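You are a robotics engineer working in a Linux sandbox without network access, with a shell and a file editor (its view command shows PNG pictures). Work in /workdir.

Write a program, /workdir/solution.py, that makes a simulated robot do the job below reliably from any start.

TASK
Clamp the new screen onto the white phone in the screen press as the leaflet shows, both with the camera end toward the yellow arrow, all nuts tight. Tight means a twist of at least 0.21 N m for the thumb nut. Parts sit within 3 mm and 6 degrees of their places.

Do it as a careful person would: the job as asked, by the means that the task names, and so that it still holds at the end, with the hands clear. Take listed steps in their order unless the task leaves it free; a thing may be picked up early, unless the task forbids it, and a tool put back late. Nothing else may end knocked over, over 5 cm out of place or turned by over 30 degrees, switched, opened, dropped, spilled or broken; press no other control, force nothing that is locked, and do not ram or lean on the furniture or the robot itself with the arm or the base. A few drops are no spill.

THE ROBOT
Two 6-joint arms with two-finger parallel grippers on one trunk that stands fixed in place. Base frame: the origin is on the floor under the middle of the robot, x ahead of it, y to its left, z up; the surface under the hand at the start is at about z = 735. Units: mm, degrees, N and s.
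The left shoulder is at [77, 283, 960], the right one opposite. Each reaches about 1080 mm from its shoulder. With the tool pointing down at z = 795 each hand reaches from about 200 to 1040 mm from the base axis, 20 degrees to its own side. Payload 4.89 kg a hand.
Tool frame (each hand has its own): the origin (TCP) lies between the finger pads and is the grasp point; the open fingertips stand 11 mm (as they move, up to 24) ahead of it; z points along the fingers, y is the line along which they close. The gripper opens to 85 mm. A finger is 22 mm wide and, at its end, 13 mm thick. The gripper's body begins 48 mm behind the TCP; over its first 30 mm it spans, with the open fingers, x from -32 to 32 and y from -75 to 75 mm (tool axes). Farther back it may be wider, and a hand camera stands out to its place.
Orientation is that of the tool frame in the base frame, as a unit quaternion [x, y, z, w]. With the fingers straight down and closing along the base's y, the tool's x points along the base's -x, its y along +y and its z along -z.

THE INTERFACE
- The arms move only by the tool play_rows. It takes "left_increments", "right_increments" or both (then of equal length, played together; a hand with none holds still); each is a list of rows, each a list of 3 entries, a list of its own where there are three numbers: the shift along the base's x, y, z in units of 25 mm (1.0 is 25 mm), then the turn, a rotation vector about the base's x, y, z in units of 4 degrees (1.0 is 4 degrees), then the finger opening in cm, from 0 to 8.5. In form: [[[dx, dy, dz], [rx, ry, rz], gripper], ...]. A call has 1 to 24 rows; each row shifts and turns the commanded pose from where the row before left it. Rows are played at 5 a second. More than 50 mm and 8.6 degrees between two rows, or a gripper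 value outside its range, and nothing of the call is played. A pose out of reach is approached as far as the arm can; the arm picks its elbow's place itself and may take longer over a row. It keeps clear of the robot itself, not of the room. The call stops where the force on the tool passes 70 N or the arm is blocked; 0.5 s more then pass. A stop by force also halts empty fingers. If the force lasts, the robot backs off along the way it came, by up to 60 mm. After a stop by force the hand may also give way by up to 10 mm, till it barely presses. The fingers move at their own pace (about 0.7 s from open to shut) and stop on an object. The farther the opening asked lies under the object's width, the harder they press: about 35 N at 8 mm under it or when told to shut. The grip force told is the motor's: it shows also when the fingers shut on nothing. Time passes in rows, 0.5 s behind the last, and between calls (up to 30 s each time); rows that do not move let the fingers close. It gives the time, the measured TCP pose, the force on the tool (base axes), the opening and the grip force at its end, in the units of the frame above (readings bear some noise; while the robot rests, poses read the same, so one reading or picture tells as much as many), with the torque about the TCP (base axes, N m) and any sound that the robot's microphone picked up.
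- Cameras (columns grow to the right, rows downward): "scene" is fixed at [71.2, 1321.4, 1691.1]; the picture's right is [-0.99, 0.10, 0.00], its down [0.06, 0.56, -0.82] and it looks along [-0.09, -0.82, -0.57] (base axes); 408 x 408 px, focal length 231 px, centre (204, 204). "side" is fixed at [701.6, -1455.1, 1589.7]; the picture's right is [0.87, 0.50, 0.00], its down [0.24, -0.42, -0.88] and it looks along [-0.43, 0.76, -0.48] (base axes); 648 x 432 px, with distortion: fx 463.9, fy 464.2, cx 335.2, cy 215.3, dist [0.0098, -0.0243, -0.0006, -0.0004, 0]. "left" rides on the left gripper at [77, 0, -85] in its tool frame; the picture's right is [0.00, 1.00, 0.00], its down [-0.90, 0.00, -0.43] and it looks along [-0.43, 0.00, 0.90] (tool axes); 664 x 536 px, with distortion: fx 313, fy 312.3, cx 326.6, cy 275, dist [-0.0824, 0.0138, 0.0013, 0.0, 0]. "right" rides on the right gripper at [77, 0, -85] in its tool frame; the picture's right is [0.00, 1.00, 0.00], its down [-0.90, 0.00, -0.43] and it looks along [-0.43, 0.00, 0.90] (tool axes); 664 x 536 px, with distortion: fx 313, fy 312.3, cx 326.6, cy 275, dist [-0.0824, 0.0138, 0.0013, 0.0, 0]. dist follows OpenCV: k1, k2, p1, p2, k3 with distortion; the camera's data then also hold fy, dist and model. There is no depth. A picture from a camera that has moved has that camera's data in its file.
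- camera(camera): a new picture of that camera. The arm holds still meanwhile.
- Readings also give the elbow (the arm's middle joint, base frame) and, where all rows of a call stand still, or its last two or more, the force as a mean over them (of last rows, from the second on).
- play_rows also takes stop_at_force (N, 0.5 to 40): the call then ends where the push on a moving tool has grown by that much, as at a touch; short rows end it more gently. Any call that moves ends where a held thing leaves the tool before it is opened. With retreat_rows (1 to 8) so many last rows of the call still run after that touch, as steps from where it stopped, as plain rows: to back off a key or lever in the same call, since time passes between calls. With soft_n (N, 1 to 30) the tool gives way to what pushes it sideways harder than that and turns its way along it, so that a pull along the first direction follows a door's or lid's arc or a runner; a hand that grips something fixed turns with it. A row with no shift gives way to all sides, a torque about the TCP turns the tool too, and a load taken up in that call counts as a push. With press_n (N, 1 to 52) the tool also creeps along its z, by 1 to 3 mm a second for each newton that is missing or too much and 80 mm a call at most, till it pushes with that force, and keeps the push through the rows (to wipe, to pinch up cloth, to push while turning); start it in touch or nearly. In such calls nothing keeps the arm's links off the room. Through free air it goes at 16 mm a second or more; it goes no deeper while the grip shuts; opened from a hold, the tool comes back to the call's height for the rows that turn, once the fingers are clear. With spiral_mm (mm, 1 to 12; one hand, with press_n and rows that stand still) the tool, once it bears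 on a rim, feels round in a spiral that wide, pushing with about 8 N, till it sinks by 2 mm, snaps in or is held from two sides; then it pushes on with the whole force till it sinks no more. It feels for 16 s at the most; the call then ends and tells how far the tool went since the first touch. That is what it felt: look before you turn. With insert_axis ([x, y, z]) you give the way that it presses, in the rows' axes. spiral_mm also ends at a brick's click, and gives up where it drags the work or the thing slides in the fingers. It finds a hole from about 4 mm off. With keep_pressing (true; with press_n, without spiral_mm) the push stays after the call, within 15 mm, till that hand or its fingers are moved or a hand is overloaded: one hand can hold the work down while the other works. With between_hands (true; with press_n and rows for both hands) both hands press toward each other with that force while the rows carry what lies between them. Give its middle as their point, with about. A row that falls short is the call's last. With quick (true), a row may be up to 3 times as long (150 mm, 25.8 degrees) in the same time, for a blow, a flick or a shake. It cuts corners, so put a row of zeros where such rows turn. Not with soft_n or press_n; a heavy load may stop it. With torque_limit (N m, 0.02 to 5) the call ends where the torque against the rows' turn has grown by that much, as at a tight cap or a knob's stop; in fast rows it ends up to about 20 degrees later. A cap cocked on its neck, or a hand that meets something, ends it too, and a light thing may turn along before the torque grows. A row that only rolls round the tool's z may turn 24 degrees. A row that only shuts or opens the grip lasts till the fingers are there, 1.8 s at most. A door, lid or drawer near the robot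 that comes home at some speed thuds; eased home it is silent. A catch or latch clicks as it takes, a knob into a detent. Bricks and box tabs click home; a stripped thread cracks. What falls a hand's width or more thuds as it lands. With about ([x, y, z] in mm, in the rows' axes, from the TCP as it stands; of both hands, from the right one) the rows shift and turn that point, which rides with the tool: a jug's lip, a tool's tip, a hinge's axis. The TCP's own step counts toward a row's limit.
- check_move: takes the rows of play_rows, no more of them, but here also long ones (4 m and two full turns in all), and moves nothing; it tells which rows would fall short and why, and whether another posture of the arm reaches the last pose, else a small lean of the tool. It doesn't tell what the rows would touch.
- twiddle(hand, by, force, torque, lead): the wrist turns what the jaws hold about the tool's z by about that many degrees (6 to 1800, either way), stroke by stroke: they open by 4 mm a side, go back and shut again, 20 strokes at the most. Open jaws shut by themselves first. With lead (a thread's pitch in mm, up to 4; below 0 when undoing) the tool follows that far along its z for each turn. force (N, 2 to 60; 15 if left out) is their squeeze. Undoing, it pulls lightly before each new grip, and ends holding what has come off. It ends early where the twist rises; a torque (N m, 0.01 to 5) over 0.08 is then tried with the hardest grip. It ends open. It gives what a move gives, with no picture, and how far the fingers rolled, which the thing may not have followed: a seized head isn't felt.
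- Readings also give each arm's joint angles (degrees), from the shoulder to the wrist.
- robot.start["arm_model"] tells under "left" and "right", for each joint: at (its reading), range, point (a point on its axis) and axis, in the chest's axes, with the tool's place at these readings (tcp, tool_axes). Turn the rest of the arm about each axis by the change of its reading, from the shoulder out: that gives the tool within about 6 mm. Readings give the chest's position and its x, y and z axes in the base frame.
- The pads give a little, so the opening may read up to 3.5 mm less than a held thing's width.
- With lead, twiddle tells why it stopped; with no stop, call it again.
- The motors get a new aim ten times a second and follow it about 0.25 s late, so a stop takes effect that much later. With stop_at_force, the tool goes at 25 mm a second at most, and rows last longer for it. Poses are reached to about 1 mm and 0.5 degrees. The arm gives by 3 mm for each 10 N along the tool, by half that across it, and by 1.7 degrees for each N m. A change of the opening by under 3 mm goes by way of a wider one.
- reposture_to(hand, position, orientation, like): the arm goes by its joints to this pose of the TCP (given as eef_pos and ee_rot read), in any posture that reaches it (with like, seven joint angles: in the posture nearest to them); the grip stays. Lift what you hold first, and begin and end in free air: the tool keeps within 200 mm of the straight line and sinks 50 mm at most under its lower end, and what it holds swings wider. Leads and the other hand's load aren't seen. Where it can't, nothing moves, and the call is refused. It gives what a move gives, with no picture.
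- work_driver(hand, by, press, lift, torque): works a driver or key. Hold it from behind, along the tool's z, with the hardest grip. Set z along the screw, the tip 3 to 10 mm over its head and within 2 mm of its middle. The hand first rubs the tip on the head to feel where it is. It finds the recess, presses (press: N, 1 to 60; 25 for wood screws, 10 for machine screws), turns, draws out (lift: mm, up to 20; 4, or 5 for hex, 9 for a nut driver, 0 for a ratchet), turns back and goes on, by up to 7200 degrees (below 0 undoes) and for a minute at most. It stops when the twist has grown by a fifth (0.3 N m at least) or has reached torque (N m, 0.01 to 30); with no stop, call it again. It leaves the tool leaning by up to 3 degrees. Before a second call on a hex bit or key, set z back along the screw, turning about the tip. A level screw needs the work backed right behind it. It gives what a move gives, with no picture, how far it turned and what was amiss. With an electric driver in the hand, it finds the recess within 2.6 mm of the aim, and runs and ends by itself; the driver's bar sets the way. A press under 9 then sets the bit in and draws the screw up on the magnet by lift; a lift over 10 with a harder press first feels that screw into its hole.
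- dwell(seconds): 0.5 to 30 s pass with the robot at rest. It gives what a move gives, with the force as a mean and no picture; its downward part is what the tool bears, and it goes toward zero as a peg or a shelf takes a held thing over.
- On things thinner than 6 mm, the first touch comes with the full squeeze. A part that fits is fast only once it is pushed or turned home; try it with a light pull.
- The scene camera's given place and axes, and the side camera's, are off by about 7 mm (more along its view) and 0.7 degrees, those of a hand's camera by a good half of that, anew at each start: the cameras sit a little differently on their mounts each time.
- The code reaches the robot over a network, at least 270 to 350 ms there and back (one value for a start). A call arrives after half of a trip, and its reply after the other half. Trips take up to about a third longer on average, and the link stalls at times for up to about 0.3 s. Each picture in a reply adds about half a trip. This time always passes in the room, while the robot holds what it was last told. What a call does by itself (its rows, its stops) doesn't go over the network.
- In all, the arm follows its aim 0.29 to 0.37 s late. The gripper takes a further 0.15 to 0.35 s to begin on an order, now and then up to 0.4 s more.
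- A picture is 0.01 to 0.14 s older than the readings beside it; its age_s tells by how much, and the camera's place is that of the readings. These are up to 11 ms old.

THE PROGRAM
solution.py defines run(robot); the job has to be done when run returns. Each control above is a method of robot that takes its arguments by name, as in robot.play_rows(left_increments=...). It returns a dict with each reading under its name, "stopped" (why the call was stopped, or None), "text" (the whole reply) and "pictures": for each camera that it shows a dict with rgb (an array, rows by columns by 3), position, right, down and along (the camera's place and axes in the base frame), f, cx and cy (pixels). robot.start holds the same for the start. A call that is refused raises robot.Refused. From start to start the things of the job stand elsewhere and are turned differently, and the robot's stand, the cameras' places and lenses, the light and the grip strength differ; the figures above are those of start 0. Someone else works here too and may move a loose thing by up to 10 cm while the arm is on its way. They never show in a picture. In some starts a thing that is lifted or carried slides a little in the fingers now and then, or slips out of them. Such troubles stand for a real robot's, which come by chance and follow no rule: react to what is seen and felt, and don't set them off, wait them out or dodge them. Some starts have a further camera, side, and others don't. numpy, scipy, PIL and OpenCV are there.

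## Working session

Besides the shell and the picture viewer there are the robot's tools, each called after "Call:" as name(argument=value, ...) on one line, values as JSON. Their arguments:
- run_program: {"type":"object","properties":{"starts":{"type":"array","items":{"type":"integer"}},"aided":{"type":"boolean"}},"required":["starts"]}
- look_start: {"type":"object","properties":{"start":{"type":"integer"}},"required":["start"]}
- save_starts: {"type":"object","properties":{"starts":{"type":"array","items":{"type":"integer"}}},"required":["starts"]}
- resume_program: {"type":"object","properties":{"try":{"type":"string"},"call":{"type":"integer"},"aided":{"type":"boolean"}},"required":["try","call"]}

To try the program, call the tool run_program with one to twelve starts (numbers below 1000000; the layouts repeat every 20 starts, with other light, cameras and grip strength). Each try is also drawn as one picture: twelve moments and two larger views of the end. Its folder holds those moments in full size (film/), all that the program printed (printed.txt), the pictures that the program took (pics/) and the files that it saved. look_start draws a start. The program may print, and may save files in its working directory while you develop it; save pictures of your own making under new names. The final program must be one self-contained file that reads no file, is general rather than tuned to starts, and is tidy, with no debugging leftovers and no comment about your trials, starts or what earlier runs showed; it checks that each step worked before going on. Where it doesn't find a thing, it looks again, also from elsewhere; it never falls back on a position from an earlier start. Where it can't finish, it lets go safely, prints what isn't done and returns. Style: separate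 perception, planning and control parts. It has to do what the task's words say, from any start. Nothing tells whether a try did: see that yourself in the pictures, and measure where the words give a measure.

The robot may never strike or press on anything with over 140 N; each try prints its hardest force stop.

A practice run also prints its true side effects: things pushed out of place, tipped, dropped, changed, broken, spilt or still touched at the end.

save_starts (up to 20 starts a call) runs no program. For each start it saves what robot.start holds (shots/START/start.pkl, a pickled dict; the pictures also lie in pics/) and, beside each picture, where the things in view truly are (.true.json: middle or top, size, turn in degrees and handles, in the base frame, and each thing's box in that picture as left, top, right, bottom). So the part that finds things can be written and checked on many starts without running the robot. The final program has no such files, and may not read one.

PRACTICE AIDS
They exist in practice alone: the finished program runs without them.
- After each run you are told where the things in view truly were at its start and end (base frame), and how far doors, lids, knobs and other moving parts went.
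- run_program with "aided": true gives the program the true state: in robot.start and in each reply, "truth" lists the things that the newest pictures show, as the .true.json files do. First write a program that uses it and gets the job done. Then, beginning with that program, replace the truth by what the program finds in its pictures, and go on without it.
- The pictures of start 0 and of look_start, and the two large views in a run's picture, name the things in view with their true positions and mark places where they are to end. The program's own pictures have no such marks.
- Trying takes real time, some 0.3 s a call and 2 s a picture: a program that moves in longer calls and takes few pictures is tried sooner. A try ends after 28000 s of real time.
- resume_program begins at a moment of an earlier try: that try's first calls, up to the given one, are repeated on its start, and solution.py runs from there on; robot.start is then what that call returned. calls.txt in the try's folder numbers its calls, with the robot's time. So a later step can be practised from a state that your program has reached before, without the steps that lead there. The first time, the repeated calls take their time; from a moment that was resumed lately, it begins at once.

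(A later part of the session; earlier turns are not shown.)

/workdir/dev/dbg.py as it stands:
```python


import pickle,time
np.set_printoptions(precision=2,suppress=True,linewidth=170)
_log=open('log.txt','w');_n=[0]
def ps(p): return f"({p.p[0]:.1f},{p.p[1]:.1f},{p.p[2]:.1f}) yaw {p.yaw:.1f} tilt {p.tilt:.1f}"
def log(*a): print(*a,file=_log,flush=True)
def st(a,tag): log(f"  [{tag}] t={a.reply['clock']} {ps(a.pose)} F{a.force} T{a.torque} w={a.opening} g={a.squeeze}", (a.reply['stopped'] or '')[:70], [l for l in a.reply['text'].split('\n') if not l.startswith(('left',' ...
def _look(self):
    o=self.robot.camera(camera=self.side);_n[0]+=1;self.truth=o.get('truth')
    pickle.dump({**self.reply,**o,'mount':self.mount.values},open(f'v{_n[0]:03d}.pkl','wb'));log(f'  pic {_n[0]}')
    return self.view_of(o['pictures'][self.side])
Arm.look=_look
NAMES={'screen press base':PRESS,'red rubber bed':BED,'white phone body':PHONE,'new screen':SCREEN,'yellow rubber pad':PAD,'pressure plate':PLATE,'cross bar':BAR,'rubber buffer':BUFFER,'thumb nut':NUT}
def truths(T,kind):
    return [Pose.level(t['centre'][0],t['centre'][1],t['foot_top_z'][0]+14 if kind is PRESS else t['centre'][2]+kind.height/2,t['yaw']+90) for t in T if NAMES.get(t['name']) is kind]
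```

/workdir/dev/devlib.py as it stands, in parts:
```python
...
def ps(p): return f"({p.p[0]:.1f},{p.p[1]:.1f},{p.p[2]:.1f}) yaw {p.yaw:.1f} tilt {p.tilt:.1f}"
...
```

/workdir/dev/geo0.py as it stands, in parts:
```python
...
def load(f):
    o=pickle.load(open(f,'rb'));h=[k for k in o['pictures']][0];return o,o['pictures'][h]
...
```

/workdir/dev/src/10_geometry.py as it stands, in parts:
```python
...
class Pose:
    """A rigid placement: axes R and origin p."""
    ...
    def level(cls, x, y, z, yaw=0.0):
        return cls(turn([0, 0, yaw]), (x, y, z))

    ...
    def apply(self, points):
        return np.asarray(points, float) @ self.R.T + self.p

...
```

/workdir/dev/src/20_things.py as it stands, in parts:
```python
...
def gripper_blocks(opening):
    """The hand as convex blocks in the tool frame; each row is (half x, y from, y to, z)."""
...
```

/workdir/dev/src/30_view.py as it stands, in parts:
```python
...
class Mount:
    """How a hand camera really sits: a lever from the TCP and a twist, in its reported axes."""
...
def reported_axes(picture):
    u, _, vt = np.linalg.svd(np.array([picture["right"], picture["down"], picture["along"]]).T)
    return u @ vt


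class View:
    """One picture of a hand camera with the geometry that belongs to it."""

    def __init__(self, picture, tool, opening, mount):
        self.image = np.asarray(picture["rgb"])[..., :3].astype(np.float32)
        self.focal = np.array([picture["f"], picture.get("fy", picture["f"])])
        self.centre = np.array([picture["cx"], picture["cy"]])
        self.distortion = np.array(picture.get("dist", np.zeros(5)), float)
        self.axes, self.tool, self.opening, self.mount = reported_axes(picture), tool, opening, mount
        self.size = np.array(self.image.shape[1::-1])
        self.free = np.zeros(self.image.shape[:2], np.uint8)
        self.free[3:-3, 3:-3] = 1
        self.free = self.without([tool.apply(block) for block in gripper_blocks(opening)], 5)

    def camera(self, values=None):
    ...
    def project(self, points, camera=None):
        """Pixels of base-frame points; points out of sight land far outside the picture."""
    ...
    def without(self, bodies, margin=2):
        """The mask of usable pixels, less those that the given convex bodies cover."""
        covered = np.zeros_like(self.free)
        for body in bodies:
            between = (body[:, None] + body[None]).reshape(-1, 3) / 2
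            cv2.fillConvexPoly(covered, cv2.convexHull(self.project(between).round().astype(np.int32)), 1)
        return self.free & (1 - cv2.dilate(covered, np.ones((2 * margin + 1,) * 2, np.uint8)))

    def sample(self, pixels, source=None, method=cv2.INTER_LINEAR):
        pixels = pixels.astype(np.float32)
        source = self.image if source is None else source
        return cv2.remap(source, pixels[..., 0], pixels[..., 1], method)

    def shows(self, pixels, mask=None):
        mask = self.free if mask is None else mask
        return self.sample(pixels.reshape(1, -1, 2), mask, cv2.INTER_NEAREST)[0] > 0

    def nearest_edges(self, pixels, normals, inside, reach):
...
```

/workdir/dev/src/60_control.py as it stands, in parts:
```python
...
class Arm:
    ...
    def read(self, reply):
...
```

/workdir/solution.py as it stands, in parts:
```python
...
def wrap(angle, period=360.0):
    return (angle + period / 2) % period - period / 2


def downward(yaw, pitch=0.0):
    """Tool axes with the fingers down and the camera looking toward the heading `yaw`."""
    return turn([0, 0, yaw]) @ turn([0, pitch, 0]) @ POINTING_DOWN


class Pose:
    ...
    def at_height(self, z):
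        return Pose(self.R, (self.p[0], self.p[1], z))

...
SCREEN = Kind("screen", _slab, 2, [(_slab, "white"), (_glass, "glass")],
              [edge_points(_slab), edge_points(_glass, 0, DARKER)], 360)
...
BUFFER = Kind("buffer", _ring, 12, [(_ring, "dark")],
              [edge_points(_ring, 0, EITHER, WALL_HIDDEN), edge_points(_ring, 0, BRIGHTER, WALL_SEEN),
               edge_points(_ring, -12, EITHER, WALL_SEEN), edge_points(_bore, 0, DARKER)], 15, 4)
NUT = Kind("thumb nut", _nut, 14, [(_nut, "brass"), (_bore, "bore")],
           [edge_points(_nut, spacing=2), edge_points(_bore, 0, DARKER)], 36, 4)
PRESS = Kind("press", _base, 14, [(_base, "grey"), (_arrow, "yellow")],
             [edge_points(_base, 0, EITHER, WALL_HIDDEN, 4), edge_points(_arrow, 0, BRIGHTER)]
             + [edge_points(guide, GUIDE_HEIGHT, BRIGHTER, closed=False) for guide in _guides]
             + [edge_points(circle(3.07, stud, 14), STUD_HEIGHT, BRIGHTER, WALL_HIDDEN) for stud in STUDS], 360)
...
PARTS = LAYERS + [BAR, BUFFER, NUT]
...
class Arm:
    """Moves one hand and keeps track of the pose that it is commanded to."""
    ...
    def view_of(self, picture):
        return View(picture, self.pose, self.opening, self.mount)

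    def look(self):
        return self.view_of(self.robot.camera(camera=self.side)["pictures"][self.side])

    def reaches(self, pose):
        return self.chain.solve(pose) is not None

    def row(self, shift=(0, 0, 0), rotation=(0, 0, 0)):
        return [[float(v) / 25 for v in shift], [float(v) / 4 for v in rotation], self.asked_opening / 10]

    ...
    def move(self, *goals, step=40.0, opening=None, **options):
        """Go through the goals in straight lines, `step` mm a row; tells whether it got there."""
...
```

```bash
cd /workdir/dev; python3 - <<'E'
import re
s=open('src/30_view.py').read()
s=s.replace('''    """One picture of a hand camera with the geometry that belongs to it."""

    def __init__(self, picture, tool, opening, mount):
''','''    """One picture with the geometry that belongs to it; a fixed camera has no tool."""

    def __init__(self, picture, tool=None, opening=None, mount=None):
''')
s=s.replace('''        self.axes, self.tool, self.opening, self.mount = reported_axes(picture), tool, opening, mount
        self.size = np.array(self.image.shape[1::-1])
''','''        self.axes, self.tool = reported_axes(picture), tool or Pose()
        self.mount = mount or Mount(picture, self.tool)
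''')
s=s.replace('''        self.free = self.without([tool.apply(block) for block in gripper_blocks(opening)], 5)
''','''        if tool:
            self.free = self.without([tool.apply(block) for block in gripper_blocks(opening)], 5)
''')
s=s.replace('''        return self.sample(pixels.reshape(1, -1, 2), mask, cv2.INTER_NEAREST)[0] > 0
''','''        return self.lookup(pixels, mask) > 0

    @staticmethod
    def lookup(pixels, layer):
        """A layer's values at the pixels; beyond the picture those of its border."""
        columns = np.clip(np.rint(pixels[..., 0]).astype(int), 0, layer.shape[1] - 1)
        return layer[np.clip(np.rint(pixels[..., 1]).astype(int), 0, layer.shape[0] - 1), columns]
''')
s=s.replace('''    def sample(self, pixels, source=None, method=cv2.INTER_LINEAR):
        pixels = pixels.astype(np.float32)
        source = self.image if source is None else source
        return cv2.remap(source, pixels[..., 0], pixels[..., 1], method)
''','''    def sample(self, pixels, method=cv2.INTER_LINEAR):
        pixels = pixels.astype(np.float32)
        return cv2.remap(self.image, pixels[..., 0], pixels[..., 1], method)
''')
open('src/30_view.py','w').write(s)
E
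cat > src/40_find.py <<'E'


# =============================================================================
# Perception: finding the mat and the things on it
# =============================================================================

class Grid:
    """A level grid of points, to lay pictures out as seen from above."""

    def __init__(self, frame, size, step):
        self.frame, self.step = frame, step
        self.half = np.ceil(np.array(size) / 2 / step).astype(int)
        xs, ys = np.meshgrid(*[np.arange(-n, n + 1) * step for n in self.half])
        self.points = frame.apply(np.stack([xs, ys, np.zeros_like(xs)], -1))
        self.shape = xs.shape

    def cells(self, points):
        """Column and row of base-frame points."""
        return (points[..., :2] - self.frame.p[:2]) @ self.frame.R[:2, :2] / self.step + self.half

    def cover(self, outline):
        mask = np.zeros(self.shape, np.uint8)
        cv2.fillConvexPoly(mask, cv2.convexHull((self.cells(outline) * 16).round().astype(np.int32)), 1, shift=4)
        return mask > 0

    def disc(self, radius):
        return cv2.getStructuringElement(cv2.MORPH_ELLIPSE, (2 * int(round(radius / self.step)) + 1,) * 2)


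def hue_saturation_value(image):
    return cv2.split(cv2.cvtColor(cv2.GaussianBlur(image, (0, 0), 0.6) / 255, cv2.COLOR_RGB2HSV))


def mat_pixels(view):
    hue, saturation, value = hue_saturation_value(view.image)
    return (abs(hue - 213) < 15) & (saturation > 0.47) & (value > 0.15) & (view.free > 0)


def find_mat(views, level):
    """Pose and size of the blue mat, or None."""
    grid = Grid(Pose(p=(600, 0, level)), (1200, 2000), 4.0)
    blue = np.any([view.lookup(view.project(grid.points), mat_pixels(view)) for view in views], axis=0)
    blue = cv2.morphologyEx(blue.astype(np.uint8), cv2.MORPH_OPEN, grid.disc(4))
    blue = cv2.morphologyEx(blue, cv2.MORPH_CLOSE, grid.disc(30))
    _, labels, stats, _ = cv2.connectedComponentsWithStats(blue)
    areas = stats[1:, cv2.CC_STAT_AREA] * grid.step ** 2
    if not len(areas) or areas.max() < 150 ** 2:
        return None
    centre, size, yaw = cv2.minAreaRect(grid.points[labels == areas.argmax() + 1][:, :2].astype(np.float32))
    quarters = round(yaw / 90)
    return Pose.level(*centre, level, yaw - 90 * quarters), np.roll(size, quarters)
E
cat > t4.py <<'E'
from devlib import *
for s in range(20):
    o=pickle.load(open(f'/workdir/shots/{s}/start.pkl','rb'))
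    V=[View(o['pictures']['scene'])]
    for c in ('left','right'):
        p=o['pictures'][c]
        tool=Pose(Rotation.from_quat(o[c+'_ee_rot']).as_matrix(),o[c+'_eef_pos'])
        V.append(View(p,tool,85,Mount(p,tool)))
    t=time.time();m=find_mat(V,737);t=time.time()-t
    b=[t for t in json.load(open(f'/workdir/shots/{s}/pics/000_scene.true.json')) ['things'] if t['name']=='screen press base'] if 0 else None
    print(s,ps(m[0]),m[1],round(t,2),ps(find_mat(V[:1],737)[0]))
E
python3 t4.py; cat starts.txt | head -5
```

```text
0 (516.0,-30.0,737.0) yaw 0.0 tilt 0.0 [368. 556.] 0.1 (498.0,-60.0,737.0) yaw 0.0 tilt 0.0
1 (508.0,-92.0,737.0) yaw 0.0 tilt 0.0 [384. 512.] 0.09 (520.0,-68.0,737.0) yaw 0.0 tilt 0.0
2 (396.0,2.0,737.0) yaw 0.0 tilt 0.0 [376. 492.] 0.08 (382.0,-10.0,737.0) yaw 0.0 tilt 0.0
3 (451.4,-0.2,737.0) yaw 0.6 tilt 0.0 [374.27 497.85] 0.1 (452.0,-2.0,737.0) yaw 0.0 tilt 0.0
4 (451.9,-48.3,737.0) yaw -0.6 tilt 0.0 [379.26 496.18] 0.09 (448.1,-47.0,737.0) yaw -0.6 tilt 0.0
5 (460.0,-46.0,737.0) yaw 0.0 tilt 0.0 [368. 508.] 0.1 (458.0,-34.0,737.0) yaw 0.0 tilt 0.0
6 (392.0,-100.0,737.0) yaw 0.0 tilt 0.0 [392. 504.] 0.1 (382.0,-94.0,737.0) yaw 0.0 tilt 0.0
7 (454.0,6.0,737.0) yaw 0.0 tilt 0.0 [372. 500.] 0.08 (454.0,8.0,737.0) yaw 0.0 tilt 0.0
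8 (406.0,-6.0,737.0) yaw 0.0 tilt 0.0 [380. 516.] 0.08 (362.6,-31.7,737.0) yaw -1.0 tilt 0.0
9 (463.1,48.8,737.0) yaw 0.6 tilt 0.0 [369.73 500.99] 0.09 (463.1,46.2,737.0) yaw 0.6 tilt 0.0
10 (506.0,-8.0,737.0) yaw 0.0 tilt 0.0 [372. 512.] 0.08 (506.0,-16.0,737.0) yaw 0.0 tilt 0.0
11 (402.0,-12.0,737.0) yaw 0.0 tilt 0.0 [380. 504.] 0.08 (399.1,-19.5,737.0) yaw 0.7 tilt 0.0
12 (514.0,-2.0,737.0) yaw 0.0 tilt 0.0 [364. 500.] 0.08 (446.3,-15.5,737.0) yaw 0.6 tilt 0.0
13 (448.0,-46.0,737.0) yaw 0.0 tilt 0.0 [384. 492.] 0.08 (440.0,-38.0,737.0) yaw 0.0 tilt 0.0
14 (408.0,2.0,737.0) yaw 0.0 tilt 0.0 [368. 500.] 0.08 (406.0,-66.0,737.0) yaw 0.0 tilt 0.0
15 (402.0,2.0,737.0) yaw 0.0 tilt 0.0 [372. 492.] 0.08 (396.0,8.0,737.0) yaw 0.0 tilt 0.0
16 (468.0,-50.0,737.0) yaw 0.0 tilt 0.0 [360. 492.] 0.08 (468.0,92.0,737.0) yaw 0.0 tilt 0.0
17 (404.0,-20.0,737.0) yaw 0.0 tilt 0.0 [376. 528.] 0.08 (404.0,-38.0,737.0) yaw 0.0 tilt 0.0
18 (410.0,48.0,737.0) yaw 0.0 tilt 0.0 [372. 496.] 0.1 (403.6,41.0,737.0) yaw -1.6 tilt 0.0
19 (706.0,-6.0,737.0) yaw 0.0 tilt 0.0 [388. 508.] 0.08 (712.4,-7.0,737.0) yaw 0.7 tilt 0.0
--- 0 ['scene', 'right', 'left', 'side'] [691.5, 361.2, 1051.6] [636.1, -144.2, 1030.9] [0.1, 0.0, 960.0] (536, 664, 3) 313.0 313.0
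   cross bar [435.0, 211.0, 741.0] [20.0, 114.0, 8.0] -99.0 0 [737.0, 745.0]
   cross bar [443.0, 143.0, 741.0] [20.0, 114.0, 8.0] -102.0 0 [737.0, 745.0]
   new screen [605.0, 0.0, 745.0] [58.0, 124.0, 2.0] -90.0 0 [744.0, 746.0]
   pressure plate [623.0, -183.0, 749.0] [58.0, 124.0, 10.0] 106.0 0 [744.0, 754.0]
```

```bash
cd /workdir/dev; cat > collect2.py <<'E'

def aimpose(target,yaw,pitch,dist):
    R=downward(yaw,pitch);return Pose(R,np.array(target)-R@np.array([-0.25,0,0.968])*dist-R@[77,0,-85])
def run(robot):
    T=robot.start['truth'];arms={s:Arm(robot,s) for s in('left','right')};P=robot.start['pictures']
    mat,size=find_mat([View(P['scene'])]+[a.view_of(P[s]) for s,a in arms.items()],737)
    side='right' if mat.p[1]<=0 else 'left';sg=1 if side=='right' else -1
    a=arms[side];o=arms['left' if side=='right' else 'right']
    o.move(Pose(downward(0),[450,sg*560,1080]));st(o,'parked')
    first=True
    for dx,dy in[(-95,-125),(-95,125),(95,125),(95,-125)]:
        R=downward(0,10);g=Pose(R,mat.apply([dx,dy*sg,310])-R@[77,0,-85])
        log('reach',a.reaches(g),ps(g))
        if first:a.move(g.at_height(a.aim.p[2]));first=False
        ok=a.move(g);st(a,f'survey {ok}');a.look();T=T+a.truth
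    press=truths(T,PRESS)[0]
    for yaw,pitch,dist in[(-80,-20,240),(0,12,220),(80,-20,240)]:
        g=aimpose(press.p+[0,0,10],yaw,pitch,dist);log('reach',a.reaches(g),ps(g));ok=a.move(g);st(a,f'cal {ok}');a.look()
    rng=np.random.default_rng(int(abs(press.p[0]*7+press.p[1])))
    for kind in [SCREEN,PARTS[rng.integers(8)],[BUFFER,NUT][rng.integers(2)]]:
        L=truths(T,kind)
        if not L:continue
        g=min(L,key=lambda g:g.p[0]);yaw=wrap(g.yaw,180) if not kind.is_round else rng.uniform(-90,90)
        h=Pose(downward(yaw),[*g.p[:2],850]);log('reach',kind.name,a.reaches(h),ps(h))
        if not a.reaches(h):continue
        ok=a.move(a.aim.at_height(max(870,a.aim.p[2])),h.at_height(870),h,opening=kind.width+12);st(a,f'hover {ok}');a.look()
        r=robot.check_move(**{side+'_increments':[a.row([0,0,-90])]});log(r['text'][:600])
    log(robot.check_move(**{side+'_increments':[a.row([0,0,-90]),a.row([130-a.aim.p[0],-a.aim.p[1],0])]}))
E
cat src/*.py dbg.py collect2.py > ../solution.py
```

```text
(no output)
```

Call:
run_program(starts=[40,41,42,43,44,45,46,47,48,49], aided=true)

```text
start 40: the program ran to its end; ended at 46 s after 26 calls; force stops 0; side effects: none; picture: runs/008_start40/film.png
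truly, at the start (base frame, mm): screen press base middle [433.0, 14.0, 774.0], turned -82.0 degrees; red rubber bed middle [598.0, 200.0, 746.0], turned 90.0 degrees; white phone body middle [599.0, 58.0, 748.0], turned 2.0 degrees; new screen middle [605.0, 0.0, 745.0], turned -90.0 degrees; yellow rubber pad middle [618.0, -63.0, 747.0], turned -104.0 degrees; pressure plate middle [623.0, -183.0, 749.0], turned 106.0 degrees; cross bar middle [435.0, 211.0, 741.0], turned -99.0 degrees; cross bar middle [443.0, 143.0, 741.0], turned -102.0 degrees; rubber buffer middle [657.0, 125.0, 743.0], turned -123.0 degrees; rubber buffer middle [522.0, -102.0, 743.0], turned -63.0 degrees; rubber buffer middle [448.0, -183.0, 743.0], turned -50.0 degrees; thumb nut middle [326.0, 138.0, 744.0], turned -88.0 degrees; thumb nut middle [371.0, -108.0, 744.0], turned -73.0 degrees; thumb nut middle [427.0, -128.0, 744.0], turned -59.0 degrees; thumb nut middle [352.0, -172.0, 744.0], turned -12.0 degrees; address label middle [473.0, -335.0, 810.0], turned -90.0 degrees
truly, at the end (base frame, mm): screen press base middle [433.0, 14.0, 774.0], turned -82.0 degrees; red rubber bed middle [598.0, 200.0, 746.0], turned 90.0 degrees; white phone body middle [599.0, 58.0, 748.0], turned 2.0 degrees; new screen middle [605.0, 0.0, 745.0], turned -90.0 degrees; yellow rubber pad middle [618.0, -63.0, 747.0], turned -104.0 degrees; pressure plate middle [623.0, -183.0, 749.0], turned 106.0 degrees; cross bar middle [435.0, 211.0, 741.0], turned -99.0 degrees; cross bar middle [443.0, 143.0, 741.0], turned -102.0 degrees; rubber buffer middle [310.0, -113.0, 743.0], turned 109.0 degrees; rubber buffer middle [657.0, 125.0, 743.0], turned -123.0 degrees; rubber buffer middle [522.0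, -102.0, 743.0], turned -63.0 degrees; rubber buffer middle [448.0, -183.0, 743.0], turned -50.0 degrees; thumb nut middle [326.0, 138.0, 744.0], turned -88.0 degrees; thumb nut middle [371.0, -108.0, 744.0], turned -73.0 degrees; thumb nut middle [427.0, -128.0, 744.0], turned -59.0 degrees; thumb nut middle [352.0, -172.0, 744.0], turned -12.0 degrees
truly, parts that move: brown mailer left outer wall turns from 90 (shut) to 0 (open) degrees: -0 at the start, -0 to -0 on the way, -0 at the end

start 41: the program ran to its end; ended at 46 s after 26 calls; force stops 0; side effects: none; picture: runs/008_start41/film.png
truly, at the start (base frame, mm): screen press base middle [420.0, -110.0, 774.0], turned -90.0 degrees; red rubber bed middle [647.0, 117.0, 743.0], turned 76.0 degrees; white phone body middle [637.0, -3.0, 747.0], turned -94.0 degrees; new screen middle [605.0, -100.0, 745.0], turned -92.0 degrees; yellow rubber pad middle [596.0, -138.0, 747.0], turned -83.0 degrees; pressure plate middle [581.0, -256.0, 748.0], turned -90.0 degrees; cross bar middle [435.0, 118.0, 741.0], turned -89.0 degrees; cross bar middle [435.0, 56.0, 741.0], turned -93.0 degrees; rubber buffer middle [469.0, -241.0, 743.0], turned -39.0 degrees; rubber buffer middle [320.0, -6.0, 743.0], turned -27.0 degrees; rubber buffer middle [350.0, 119.0, 743.0], turned -108.0 degrees; rubber buffer middle [522.0, 23.0, 743.0], turned 38.0 degrees; thumb nut middle [624.0, -324.0, 744.0], turned -69.0 degrees; thumb nut middle [402.0, -267.0, 744.0], turned 18.0 degrees; thumb nut middle [418.0, -354.0, 743.0], turned 52.0 degrees; thumb nut middle [352.0, -294.0, 744.0], turned -100.0 degrees
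truly, at the end (base frame, mm): screen press base middle [420.0, -110.0, 774.0], turned -90.0 degrees; red rubber bed middle [647.0, 117.0, 743.0], turned 76.0 degrees; white phone body middle [637.0, -3.0, 747.0], turned -94.0 degrees; new screen middle [605.0, -100.0, 745.0], turned -92.0 degrees; yellow rubber pad middle [596.0, -138.0, 747.0], turned -83.0 degrees; pressure plate middle [581.0, -256.0, 748.0], turned -90.0 degrees; cross bar middle [435.0, 118.0, 741.0], turned -89.0 degrees; cross bar middle [435.0, 56.0, 741.0], turned -93.0 degrees; rubber buffer middle [469.0, -241.0, 743.0], turned -39.0 degrees; rubber buffer middle [320.0, -6.0, 743.0], turned -27.0 degrees; rubber buffer middle [350.0, 119.0, 743.0], turned -108.0 degrees; rubber buffer middle [522.0, 23.0, 743.0], turned 38.0 degrees; thumb nut middle [624.0, -324.0, 744.0], turned -69.0 degrees; thumb nut middle [402.0, -267.0, 744.0], turned 18.0 degrees; thumb nut middle [418.0, -354.0, 743.0], turned 52.0 degrees; thumb nut middle [352.0, -294.0, 744.0], turned -100.0 degrees

start 42: the program ran to its end; ended at 45 s after 26 calls; force stops 0; side effects: none; picture: runs/008_start42/film.png
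truly, at the start (base frame, mm): screen press base middle [316.0, -23.0, 774.0], turned -88.0 degrees; red rubber bed middle [458.0, 182.0, 747.0], turned 89.0 degrees; white phone body middle [583.0, 167.0, 740.0], turned -2.0 degrees; new screen middle [506.0, 12.0, 745.0], turned -93.0 degrees; yellow rubber pad middle [469.0, -70.0, 747.0], turned 158.0 degrees; pressure plate middle [466.0, -205.0, 748.0], turned -88.0 degrees; cross bar middle [415.0, 225.0, 741.0], turned 177.0 degrees; cross bar middle [294.0, 194.0, 741.0], turned 81.0 degrees; rubber buffer middle [294.0, 122.0, 743.0], turned -117.0 degrees; rubber buffer middle [274.0, 77.0, 743.0], turned -141.0 degrees; rubber buffer middle [340.0, -201.0, 743.0], turned -159.0 degrees; rubber buffer middle [359.0, 129.0, 743.0], turned -150.0 degrees; thumb nut middle [283.0, -149.0, 744.0], turned -135.0 degrees; thumb nut middle [558.0, -72.0, 744.0], turned -131.0 degrees; thumb nut middle [225.0, -143.0, 744.0], turned -32.0 degrees; thumb nut middle [285.0, -204.0, 744.0], turned -138.0 degrees
truly, at the end (base frame, mm): screen press base middle [316.0, -23.0, 774.0], turned -88.0 degrees; red rubber bed middle [458.0, 182.0, 747.0], turned 89.0 degrees; white phone body middle [583.0, 167.0, 740.0], turned -2.0 degrees; new screen middle [506.0, 12.0, 745.0], turned -93.0 degrees; yellow rubber pad middle [469.0, -70.0, 747.0], turned 158.0 degrees; pressure plate middle [466.0, -205.0, 748.0], turned -88.0 degrees; cross bar middle [415.0, 225.0, 741.0], turned 177.0 degrees; cross bar middle [294.0, 194.0, 741.0], turned 81.0 degrees; rubber buffer middle [294.0, 122.0, 743.0], turned -117.0 degrees; rubber buffer middle [274.0, 77.0, 743.0], turned -141.0 degrees; rubber buffer middle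 [340.0, -201.0, 743.0], turned -159.0 degrees; rubber buffer middle [359.0, 129.0, 743.0], turned -150.0 degrees; thumb nut middle [283.0, -149.0, 744.0], turned -135.0 degrees; thumb nut middle [558.0, -72.0, 744.0], turned -131.0 degrees; thumb nut middle [225.0, -143.0, 744.0], turned -32.0 degrees; thumb nut middle [285.0, -204.0, 744.0], turned -138.0 degrees

start 43: the program ran to its end; ended at 43 s after 26 calls; force stops 0; side effects: none; picture: runs/008_start43/film.png
truly, at the start (base frame, mm): screen press base middle [382.0, 18.0, 774.0], turned -93.0 degrees; red rubber bed middle [469.0, 204.0, 744.0], turned 155.0 degrees; white phone body middle [607.0, 87.0, 745.0], turned 90.0 degrees; new screen middle [555.0, 0.0, 745.0], turned -90.0 degrees; yellow rubber pad middle [589.0, -78.0, 746.0], turned -78.0 degrees; pressure plate middle [617.0, -241.0, 745.0], turned 4.0 degrees; cross bar middle [323.0, 243.0, 741.0], turned 45.0 degrees; cross bar middle [375.0, 163.0, 741.0], turned -90.0 degrees; rubber buffer middle [367.0, 125.0, 743.0], turned -111.0 degrees; rubber buffer middle [319.0, -143.0, 743.0], turned 75.0 degrees; rubber buffer middle [515.0, -154.0, 743.0], turned 54.0 degrees; rubber buffer middle [509.0, 56.0, 743.0], turned -74.0 degrees; thumb nut middle [367.0, -165.0, 744.0], turned 30.0 degrees; thumb nut middle [427.0, -237.0, 744.0], turned 45.0 degrees; thumb nut middle [388.0, -92.0, 744.0], turned 83.0 degrees; thumb nut middle [310.0, -204.0, 744.0], turned -124.0 degrees
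truly, at the end (base frame, mm): screen press base middle [382.0, 18.0, 774.0], turned -93.0 degrees; red rubber bed middle [469.0, 204.0, 744.0], turned 155.0 degrees; white phone body middle [607.0, 87.0, 745.0], turned 90.0 degrees; new screen middle [555.0, 0.0, 745.0], turned -90.0 degrees; yellow rubber pad middle [589.0, -78.0, 746.0], turned -78.0 degrees; pressure plate middle [617.0, -241.0, 745.0], turned 4.0 degrees; cross bar middle [323.0, 243.0, 741.0], turned 45.0 degrees; cross bar middle [375.0, 163.0, 741.0], turned -90.0 degrees; rubber buffer middle [367.0, 125.0, 743.0], turned -111.0 degrees; rubber buffer middle [319.0, -143.0, 743.0], turned 75.0 degrees; rubber buffer middle [515.0, -154.0, 743.0], turned 54.0 degrees; rubber buffer middle [509.0, 56.0, 743.0], turned -74.0 degrees; thumb nut middle [367.0, -165.0, 744.0], turned 30.0 degrees; thumb nut middle [427.0, -237.0, 744.0], turned 45.0 degrees; thumb nut middle [388.0, -92.0, 744.0], turned 83.0 degrees; thumb nut middle [310.0, -204.0, 744.0], turned -124.0 degrees

start 44: the program ran to its end; ended at 43 s after 26 calls; force stops 0; side effects: none; picture: runs/008_start44/film.png
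truly, at the start (base frame, mm): screen press base middle [395.0, -38.0, 774.0], turned -97.0 degrees; red rubber bed middle [555.0, 130.0, 747.0], turned -90.0 degrees; white phone body middle [586.0, 34.0, 747.0], turned -63.0 degrees; new screen middle [349.0, 125.0, 746.0], turned 92.0 degrees; yellow rubber pad middle [602.0, -252.0, 744.0], turned -33.0 degrees; pressure plate middle [399.0, -259.0, 742.0], turned 99.0 degrees; cross bar middle [374.0, 161.0, 741.0], turned -85.0 degrees; cross bar middle [375.0, 113.0, 741.0], turned -90.0 degrees; rubber buffer middle [562.0, 187.0, 743.0], turned 136.0 degrees; rubber buffer middle [432.0, -174.0, 743.0], turned -69.0 degrees; rubber buffer middle [333.0, 64.0, 743.0], turned 12.0 degrees; thumb nut middle [535.0, -94.0, 744.0], turned -98.0 degrees; thumb nut middle [511.0, -284.0, 744.0], turned 98.0 degrees; thumb nut middle [365.0, -182.0, 744.0], turned 21.0 degrees; thumb nut middle [259.0, -48.0, 743.0], turned 148.0 degrees; address label middle [423.0, -385.0, 810.0], turned -90.0 degrees
truly, at the end (base frame, mm): screen press base middle [395.0, -38.0, 774.0], turned -97.0 degrees; red rubber bed middle [555.0, 130.0, 747.0], turned -90.0 degrees; white phone body middle [586.0, 34.0, 747.0], turned -63.0 degrees; new screen middle [349.0, 125.0, 746.0], turned 92.0 degrees; yellow rubber pad middle [602.0, -252.0, 744.0], turned -33.0 degrees; pressure plate middle [399.0, -259.0, 742.0], turned 99.0 degrees; cross bar middle [374.0, 161.0, 741.0], turned -85.0 degrees; cross bar middle [375.0, 113.0, 741.0], turned -90.0 degrees; rubber buffer middle [562.0, 187.0, 743.0], turned 136.0 degrees; rubber buffer middle [432.0, -174.0, 743.0], turned -69.0 degrees; rubber buffer middle [306.0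, -254.0, 743.0], turned 77.0 degrees; rubber buffer middle [333.0, 64.0, 743.0], turned 12.0 degrees; thumb nut middle [535.0, -94.0, 744.0], turned -98.0 degrees; thumb nut middle [511.0, -284.0, 744.0], turned 98.0 degrees; thumb nut middle [365.0, -182.0, 744.0], turned 21.0 degrees; thumb nut middle [259.0, -48.0, 743.0], turned 148.0 degrees

start 45: the program ran to its end; ended at 45 s after 26 calls; force stops 0; side effects: none; picture: runs/008_start45/film.png
truly, at the start (base frame, mm): screen press base middle [377.0, -50.0, 774.0], turned -90.0 degrees; red rubber bed middle [555.0, 130.0, 747.0], turned -90.0 degrees; white phone body middle [554.0, 44.0, 747.0], turned -98.0 degrees; new screen middle [555.0, -50.0, 745.0], turned -90.0 degrees; yellow rubber pad middle [601.0, -73.0, 748.0], turned -87.0 degrees; pressure plate middle [638.0, -252.0, 742.0], turned -164.0 degrees; cross bar middle [348.0, 200.0, 741.0], turned 140.0 degrees; cross bar middle [407.0, 83.0, 741.0], turned 79.0 degrees; rubber buffer middle [272.0, 171.0, 743.0], turned -41.0 degrees; rubber buffer middle [353.0, -183.0, 743.0], turned -3.0 degrees; rubber buffer middle [304.0, 75.0, 743.0], turned 31.0 degrees; rubber buffer middle [439.0, 197.0, 743.0], turned -142.0 degrees; thumb nut middle [434.0, -198.0, 744.0], turned -112.0 degrees; thumb nut middle [307.0, -219.0, 744.0], turned 173.0 degrees; thumb nut middle [370.0, -240.0, 744.0], turned 155.0 degrees; thumb nut middle [508.0, -116.0, 744.0], turned 87.0 degrees
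truly, at the end (base frame, mm): screen press base middle [377.0, -50.0, 774.0], turned -90.0 degrees; red rubber bed middle [555.0, 130.0, 747.0], turned -90.0 degrees; white phone body middle [554.0, 44.0, 747.0], turned -98.0 degrees; new screen middle [555.0, -50.0, 745.0], turned -90.0 degrees; yellow rubber pad middle [601.0, -73.0, 748.0], turned -87.0 degrees; pressure plate middle [638.0, -252.0, 742.0], turned -164.0 degrees; cross bar middle [348.0, 200.0, 741.0], turned 140.0 degrees; cross bar middle [407.0, 83.0, 741.0], turned 79.0 degrees; rubber buffer middle [272.0, 171.0, 743.0], turned -41.0 degrees; rubber buffer middle [353.0, -183.0, 743.0], turned -3.0 degrees; rubber buffer middle [304.0, 75.0, 743.0], turned 31.0 degrees; rubber buffer middle [439.0, 197.0, 743.0], turned -142.0 degrees; thumb nut middle [434.0, -198.0, 744.0], turned -112.0 degrees; thumb nut middle [307.0, -219.0, 744.0], turned 173.0 degrees; thumb nut middle [370.0, -240.0, 744.0], turned 155.0 degrees; thumb nut middle [508.0, -116.0, 744.0], turned 87.0 degrees

start 46: the program ran to its end; ended at 44 s after 26 calls; force stops 0; side effects: none; picture: runs/008_start46/film.png
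truly, at the start (base frame, mm): screen press base middle [369.0, -75.0, 774.0], turned -87.0 degrees; red rubber bed middle [497.0, 99.0, 746.0], turned 79.0 degrees; white phone body middle [540.0, -105.0, 747.0], turned -95.0 degrees; new screen middle [328.0, 93.0, 746.0], turned -60.0 degrees; yellow rubber pad middle [418.0, -225.0, 743.0], turned -88.0 degrees; pressure plate middle [556.0, -267.0, 747.0], turned -10.0 degrees; cross bar middle [292.0, 120.0, 741.0], turned -90.0 degrees; cross bar middle [323.0, 73.0, 741.0], turned -89.0 degrees; rubber buffer middle [553.0, 1.0, 743.0], turned -120.0 degrees; rubber buffer middle [600.0, -168.0, 742.0], turned -38.0 degrees; thumb nut middle [315.0, -220.0, 744.0], turned -62.0 degrees; thumb nut middle [339.0, -340.0, 744.0], turned 46.0 degrees; thumb nut middle [493.0, 11.0, 744.0], turned 36.0 degrees; thumb nut middle [259.0, -271.0, 744.0], turned 56.0 degrees; leaflet middle [745.0, -170.0, 868.0], turned -85.0 degrees; label feeder middle [416.0, -435.0, 772.0], turned -90.0 degrees
truly, at the end (base frame, mm): screen press base middle [369.0, -75.0, 774.0], turned -87.0 degrees; red rubber bed middle [497.0, 99.0, 746.0], turned 79.0 degrees; white phone body middle [540.0, -105.0, 747.0], turned -95.0 degrees; new screen middle [328.0, 93.0, 746.0], turned -60.0 degrees; yellow rubber pad middle [418.0, -225.0, 743.0], turned -88.0 degrees; pressure plate middle [556.0, -267.0, 747.0], turned -10.0 degrees; cross bar middle [292.0, 120.0, 741.0], turned -90.0 degrees; cross bar middle [323.0, 73.0, 741.0], turned -89.0 degrees; rubber buffer middle [228.0, -17.0, 743.0], turned 34.0 degrees; rubber buffer middle [553.0, 1.0, 743.0], turned -120.0 degrees; rubber buffer middle [231.0, 65.0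, 743.0], turned 86.0 degrees; rubber buffer middle [600.0, -168.0, 742.0], turned -38.0 degrees; thumb nut middle [315.0, -220.0, 744.0], turned -62.0 degrees; thumb nut middle [339.0, -340.0, 744.0], turned 46.0 degrees; thumb nut middle [493.0, 11.0, 744.0], turned 36.0 degrees; thumb nut middle [259.0, -271.0, 744.0], turned 56.0 degrees

start 47: the program ran to its end; ended at 44 s after 26 calls; force stops 0; side effects: none; picture: runs/008_start47/film.png
truly, at the start (base frame, mm): screen press base middle [377.0, 0.0, 774.0], turned -90.0 degrees; red rubber bed middle [555.0, 180.0, 747.0], turned -90.0 degrees; white phone body middle [555.0, 90.0, 747.0], turned -90.0 degrees; new screen middle [555.0, 0.0, 745.0], turned -90.0 degrees; yellow rubber pad middle [542.0, -50.0, 748.0], turned 143.0 degrees; pressure plate middle [530.0, -170.0, 749.0], turned -82.0 degrees; cross bar middle [383.0, 216.0, 741.0], turned -84.0 degrees; cross bar middle [343.0, 133.0, 741.0], turned -119.0 degrees; rubber buffer middle [432.0, 154.0, 743.0], turned 140.0 degrees; rubber buffer middle [488.0, 242.0, 743.0], turned -69.0 degrees; thumb nut middle [298.0, -221.0, 744.0], turned 166.0 degrees; thumb nut middle [416.0, -141.0, 744.0], turned -137.0 degrees; thumb nut middle [344.0, -151.0, 744.0], turned 8.0 degrees; thumb nut middle [634.0, -91.0, 744.0], turned -100.0 degrees; black tray middle [585.0, 396.0, 746.0], turned -90.0 degrees; label feeder middle [466.0, -335.0, 772.0], turned -90.0 degrees
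truly, at the end (base frame, mm): screen press base middle [377.0, 0.0, 774.0], turned -90.0 degrees; red rubber bed middle [555.0, 180.0, 747.0], turned -90.0 degrees; white phone body middle [555.0, 90.0, 747.0], turned -90.0 degrees; new screen middle [555.0, 0.0, 745.0], turned -90.0 degrees; yellow rubber pad middle [542.0, -50.0, 748.0], turned 143.0 degrees; pressure plate middle [530.0, -170.0, 749.0], turned -82.0 degrees; cross bar middle [383.0, 216.0, 741.0], turned -84.0 degrees; cross bar middle [343.0, 133.0, 741.0], turned -119.0 degrees; rubber buffer middle [263.0, 49.0, 743.0], turned 136.0 degrees; rubber buffer middle [395.0, -191.0, 743.0], turned 5.0 degrees; rubber buffer middle [432.0, 154.0, 743.0], turned 140.0 degrees; rubber buffer middle [488.0, 242.0, 743.0], turned -69.0 degrees; thumb nut middle [298.0, -221.0, 744.0], turned 166.0 degrees; thumb nut middle [416.0, -141.0, 744.0], turned -137.0 degrees; thumb nut middle [344.0, -151.0, 744.0], turned 8.0 degrees; thumb nut middle [634.0, -91.0, 744.0], turned -100.0 degrees

start 48: the program ran to its end; ended at 47 s after 26 calls; force stops 0; side effects: none; picture: runs/008_start48/film.png
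truly, at the start (base frame, mm): screen press base middle [322.0, -13.0, 774.0], turned 94.0 degrees; red rubber bed middle [505.0, 177.0, 747.0], turned -89.0 degrees; white phone body middle [489.0, 96.0, 747.0], turned -87.0 degrees; new screen middle [505.0, 0.0, 745.0], turned -90.0 degrees; yellow rubber pad middle [511.0, -46.0, 748.0], turned -13.0 degrees; pressure plate middle [524.0, -200.0, 749.0], turned -128.0 degrees; cross bar middle [358.0, 148.0, 741.0], turned -173.0 degrees; cross bar middle [229.0, 219.0, 741.0], turned -6.0 degrees; rubber buffer middle [427.0, -140.0, 743.0], turned -145.0 degrees; rubber buffer middle [235.0, 119.0, 743.0], turned 8.0 degrees; rubber buffer middle [311.0, 195.0, 743.0], turned 129.0 degrees; rubber buffer middle [494.0, 234.0, 743.0], turned -63.0 degrees; thumb nut middle [249.0, -119.0, 744.0], turned -28.0 degrees; thumb nut middle [393.0, -210.0, 744.0], turned 69.0 degrees; thumb nut middle [317.0, -211.0, 744.0], turned -16.0 degrees; thumb nut middle [343.0, -140.0, 744.0], turned 87.0 degrees
truly, at the end (base frame, mm): screen press base middle [322.0, -13.0, 774.0], turned 94.0 degrees; red rubber bed middle [505.0, 177.0, 747.0], turned -89.0 degrees; white phone body middle [489.0, 96.0, 747.0], turned -87.0 degrees; new screen middle [505.0, 0.0, 745.0], turned -90.0 degrees; yellow rubber pad middle [511.0, -46.0, 748.0], turned -13.0 degrees; pressure plate middle [524.0, -200.0, 749.0], turned -128.0 degrees; cross bar middle [358.0, 148.0, 741.0], turned -173.0 degrees; cross bar middle [229.0, 219.0, 741.0], turned -6.0 degrees; rubber buffer middle [427.0, -140.0, 743.0], turned -145.0 degrees; rubber buffer middle [235.0, 119.0, 743.0], turned 8.0 degrees; rubber buffer middle [311.0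, 195.0, 743.0], turned 129.0 degrees; rubber buffer middle [494.0, 234.0, 743.0], turned -63.0 degrees; thumb nut middle [249.0, -119.0, 744.0], turned -28.0 degrees; thumb nut middle [393.0, -210.0, 744.0], turned 69.0 degrees; thumb nut middle [317.0, -211.0, 744.0], turned -16.0 degrees; thumb nut middle [343.0, -140.0, 744.0], turned 87.0 degrees

start 49: the program ran to its end; ended at 43 s after 26 calls; force stops 0; side effects: none; picture: runs/008_start49/film.png
truly, at the start (base frame, mm): screen press base middle [377.0, 50.0, 774.0], turned -90.0 degrees; red rubber bed middle [555.0, 230.0, 747.0], turned -90.0 degrees; white phone body middle [581.0, 151.0, 747.0], turned -90.0 degrees; new screen middle [555.0, 50.0, 745.0], turned -90.0 degrees; yellow rubber pad middle [545.0, -5.0, 748.0], turned 45.0 degrees; pressure plate middle [534.0, -120.0, 749.0], turned -90.0 degrees; cross bar middle [367.0, 286.0, 741.0], turned 85.0 degrees; cross bar middle [371.0, 227.0, 741.0], turned -78.0 degrees; rubber buffer middle [319.0, -117.0, 743.0], turned -33.0 degrees; rubber buffer middle [465.0, 157.0, 743.0], turned 180.0 degrees; rubber buffer middle [469.0, 244.0, 743.0], turned 14.0 degrees; rubber buffer middle [374.0, 165.0, 743.0], turned -78.0 degrees; thumb nut middle [650.0, -108.0, 743.0], turned 84.0 degrees; thumb nut middle [382.0, -135.0, 744.0], turned 33.0 degrees; thumb nut middle [392.0, -67.0, 744.0], turned -113.0 degrees; thumb nut middle [343.0, -66.0, 744.0], turned -86.0 degrees
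truly, at the end (base frame, mm): screen press base middle [377.0, 50.0, 774.0], turned -90.0 degrees; red rubber bed middle [555.0, 230.0, 747.0], turned -90.0 degrees; white phone body middle [581.0, 151.0, 747.0], turned -90.0 degrees; new screen middle [555.0, 50.0, 745.0], turned -90.0 degrees; yellow rubber pad middle [545.0, -5.0, 748.0], turned 45.0 degrees; pressure plate middle [534.0, -120.0, 749.0], turned -90.0 degrees; cross bar middle [367.0, 286.0, 741.0], turned 85.0 degrees; cross bar middle [371.0, 227.0, 741.0], turned -78.0 degrees; rubber buffer middle [319.0, -117.0, 743.0], turned -33.0 degrees; rubber buffer middle [465.0, 157.0, 743.0], turned 180.0 degrees; rubber buffer middle [469.0, 244.0, 743.0], turned 14.0 degrees; rubber buffer middle [374.0, 165.0, 743.0], turned -78.0 degrees; thumb nut middle [650.0, -108.0, 743.0], turned 84.0 degrees; thumb nut middle [382.0, -135.0, 744.0], turned 33.0 degrees; thumb nut middle [392.0, -67.0, 744.0], turned -113.0 degrees; thumb nut middle [343.0, -66.0, 744.0], turned -86.0 degrees
```

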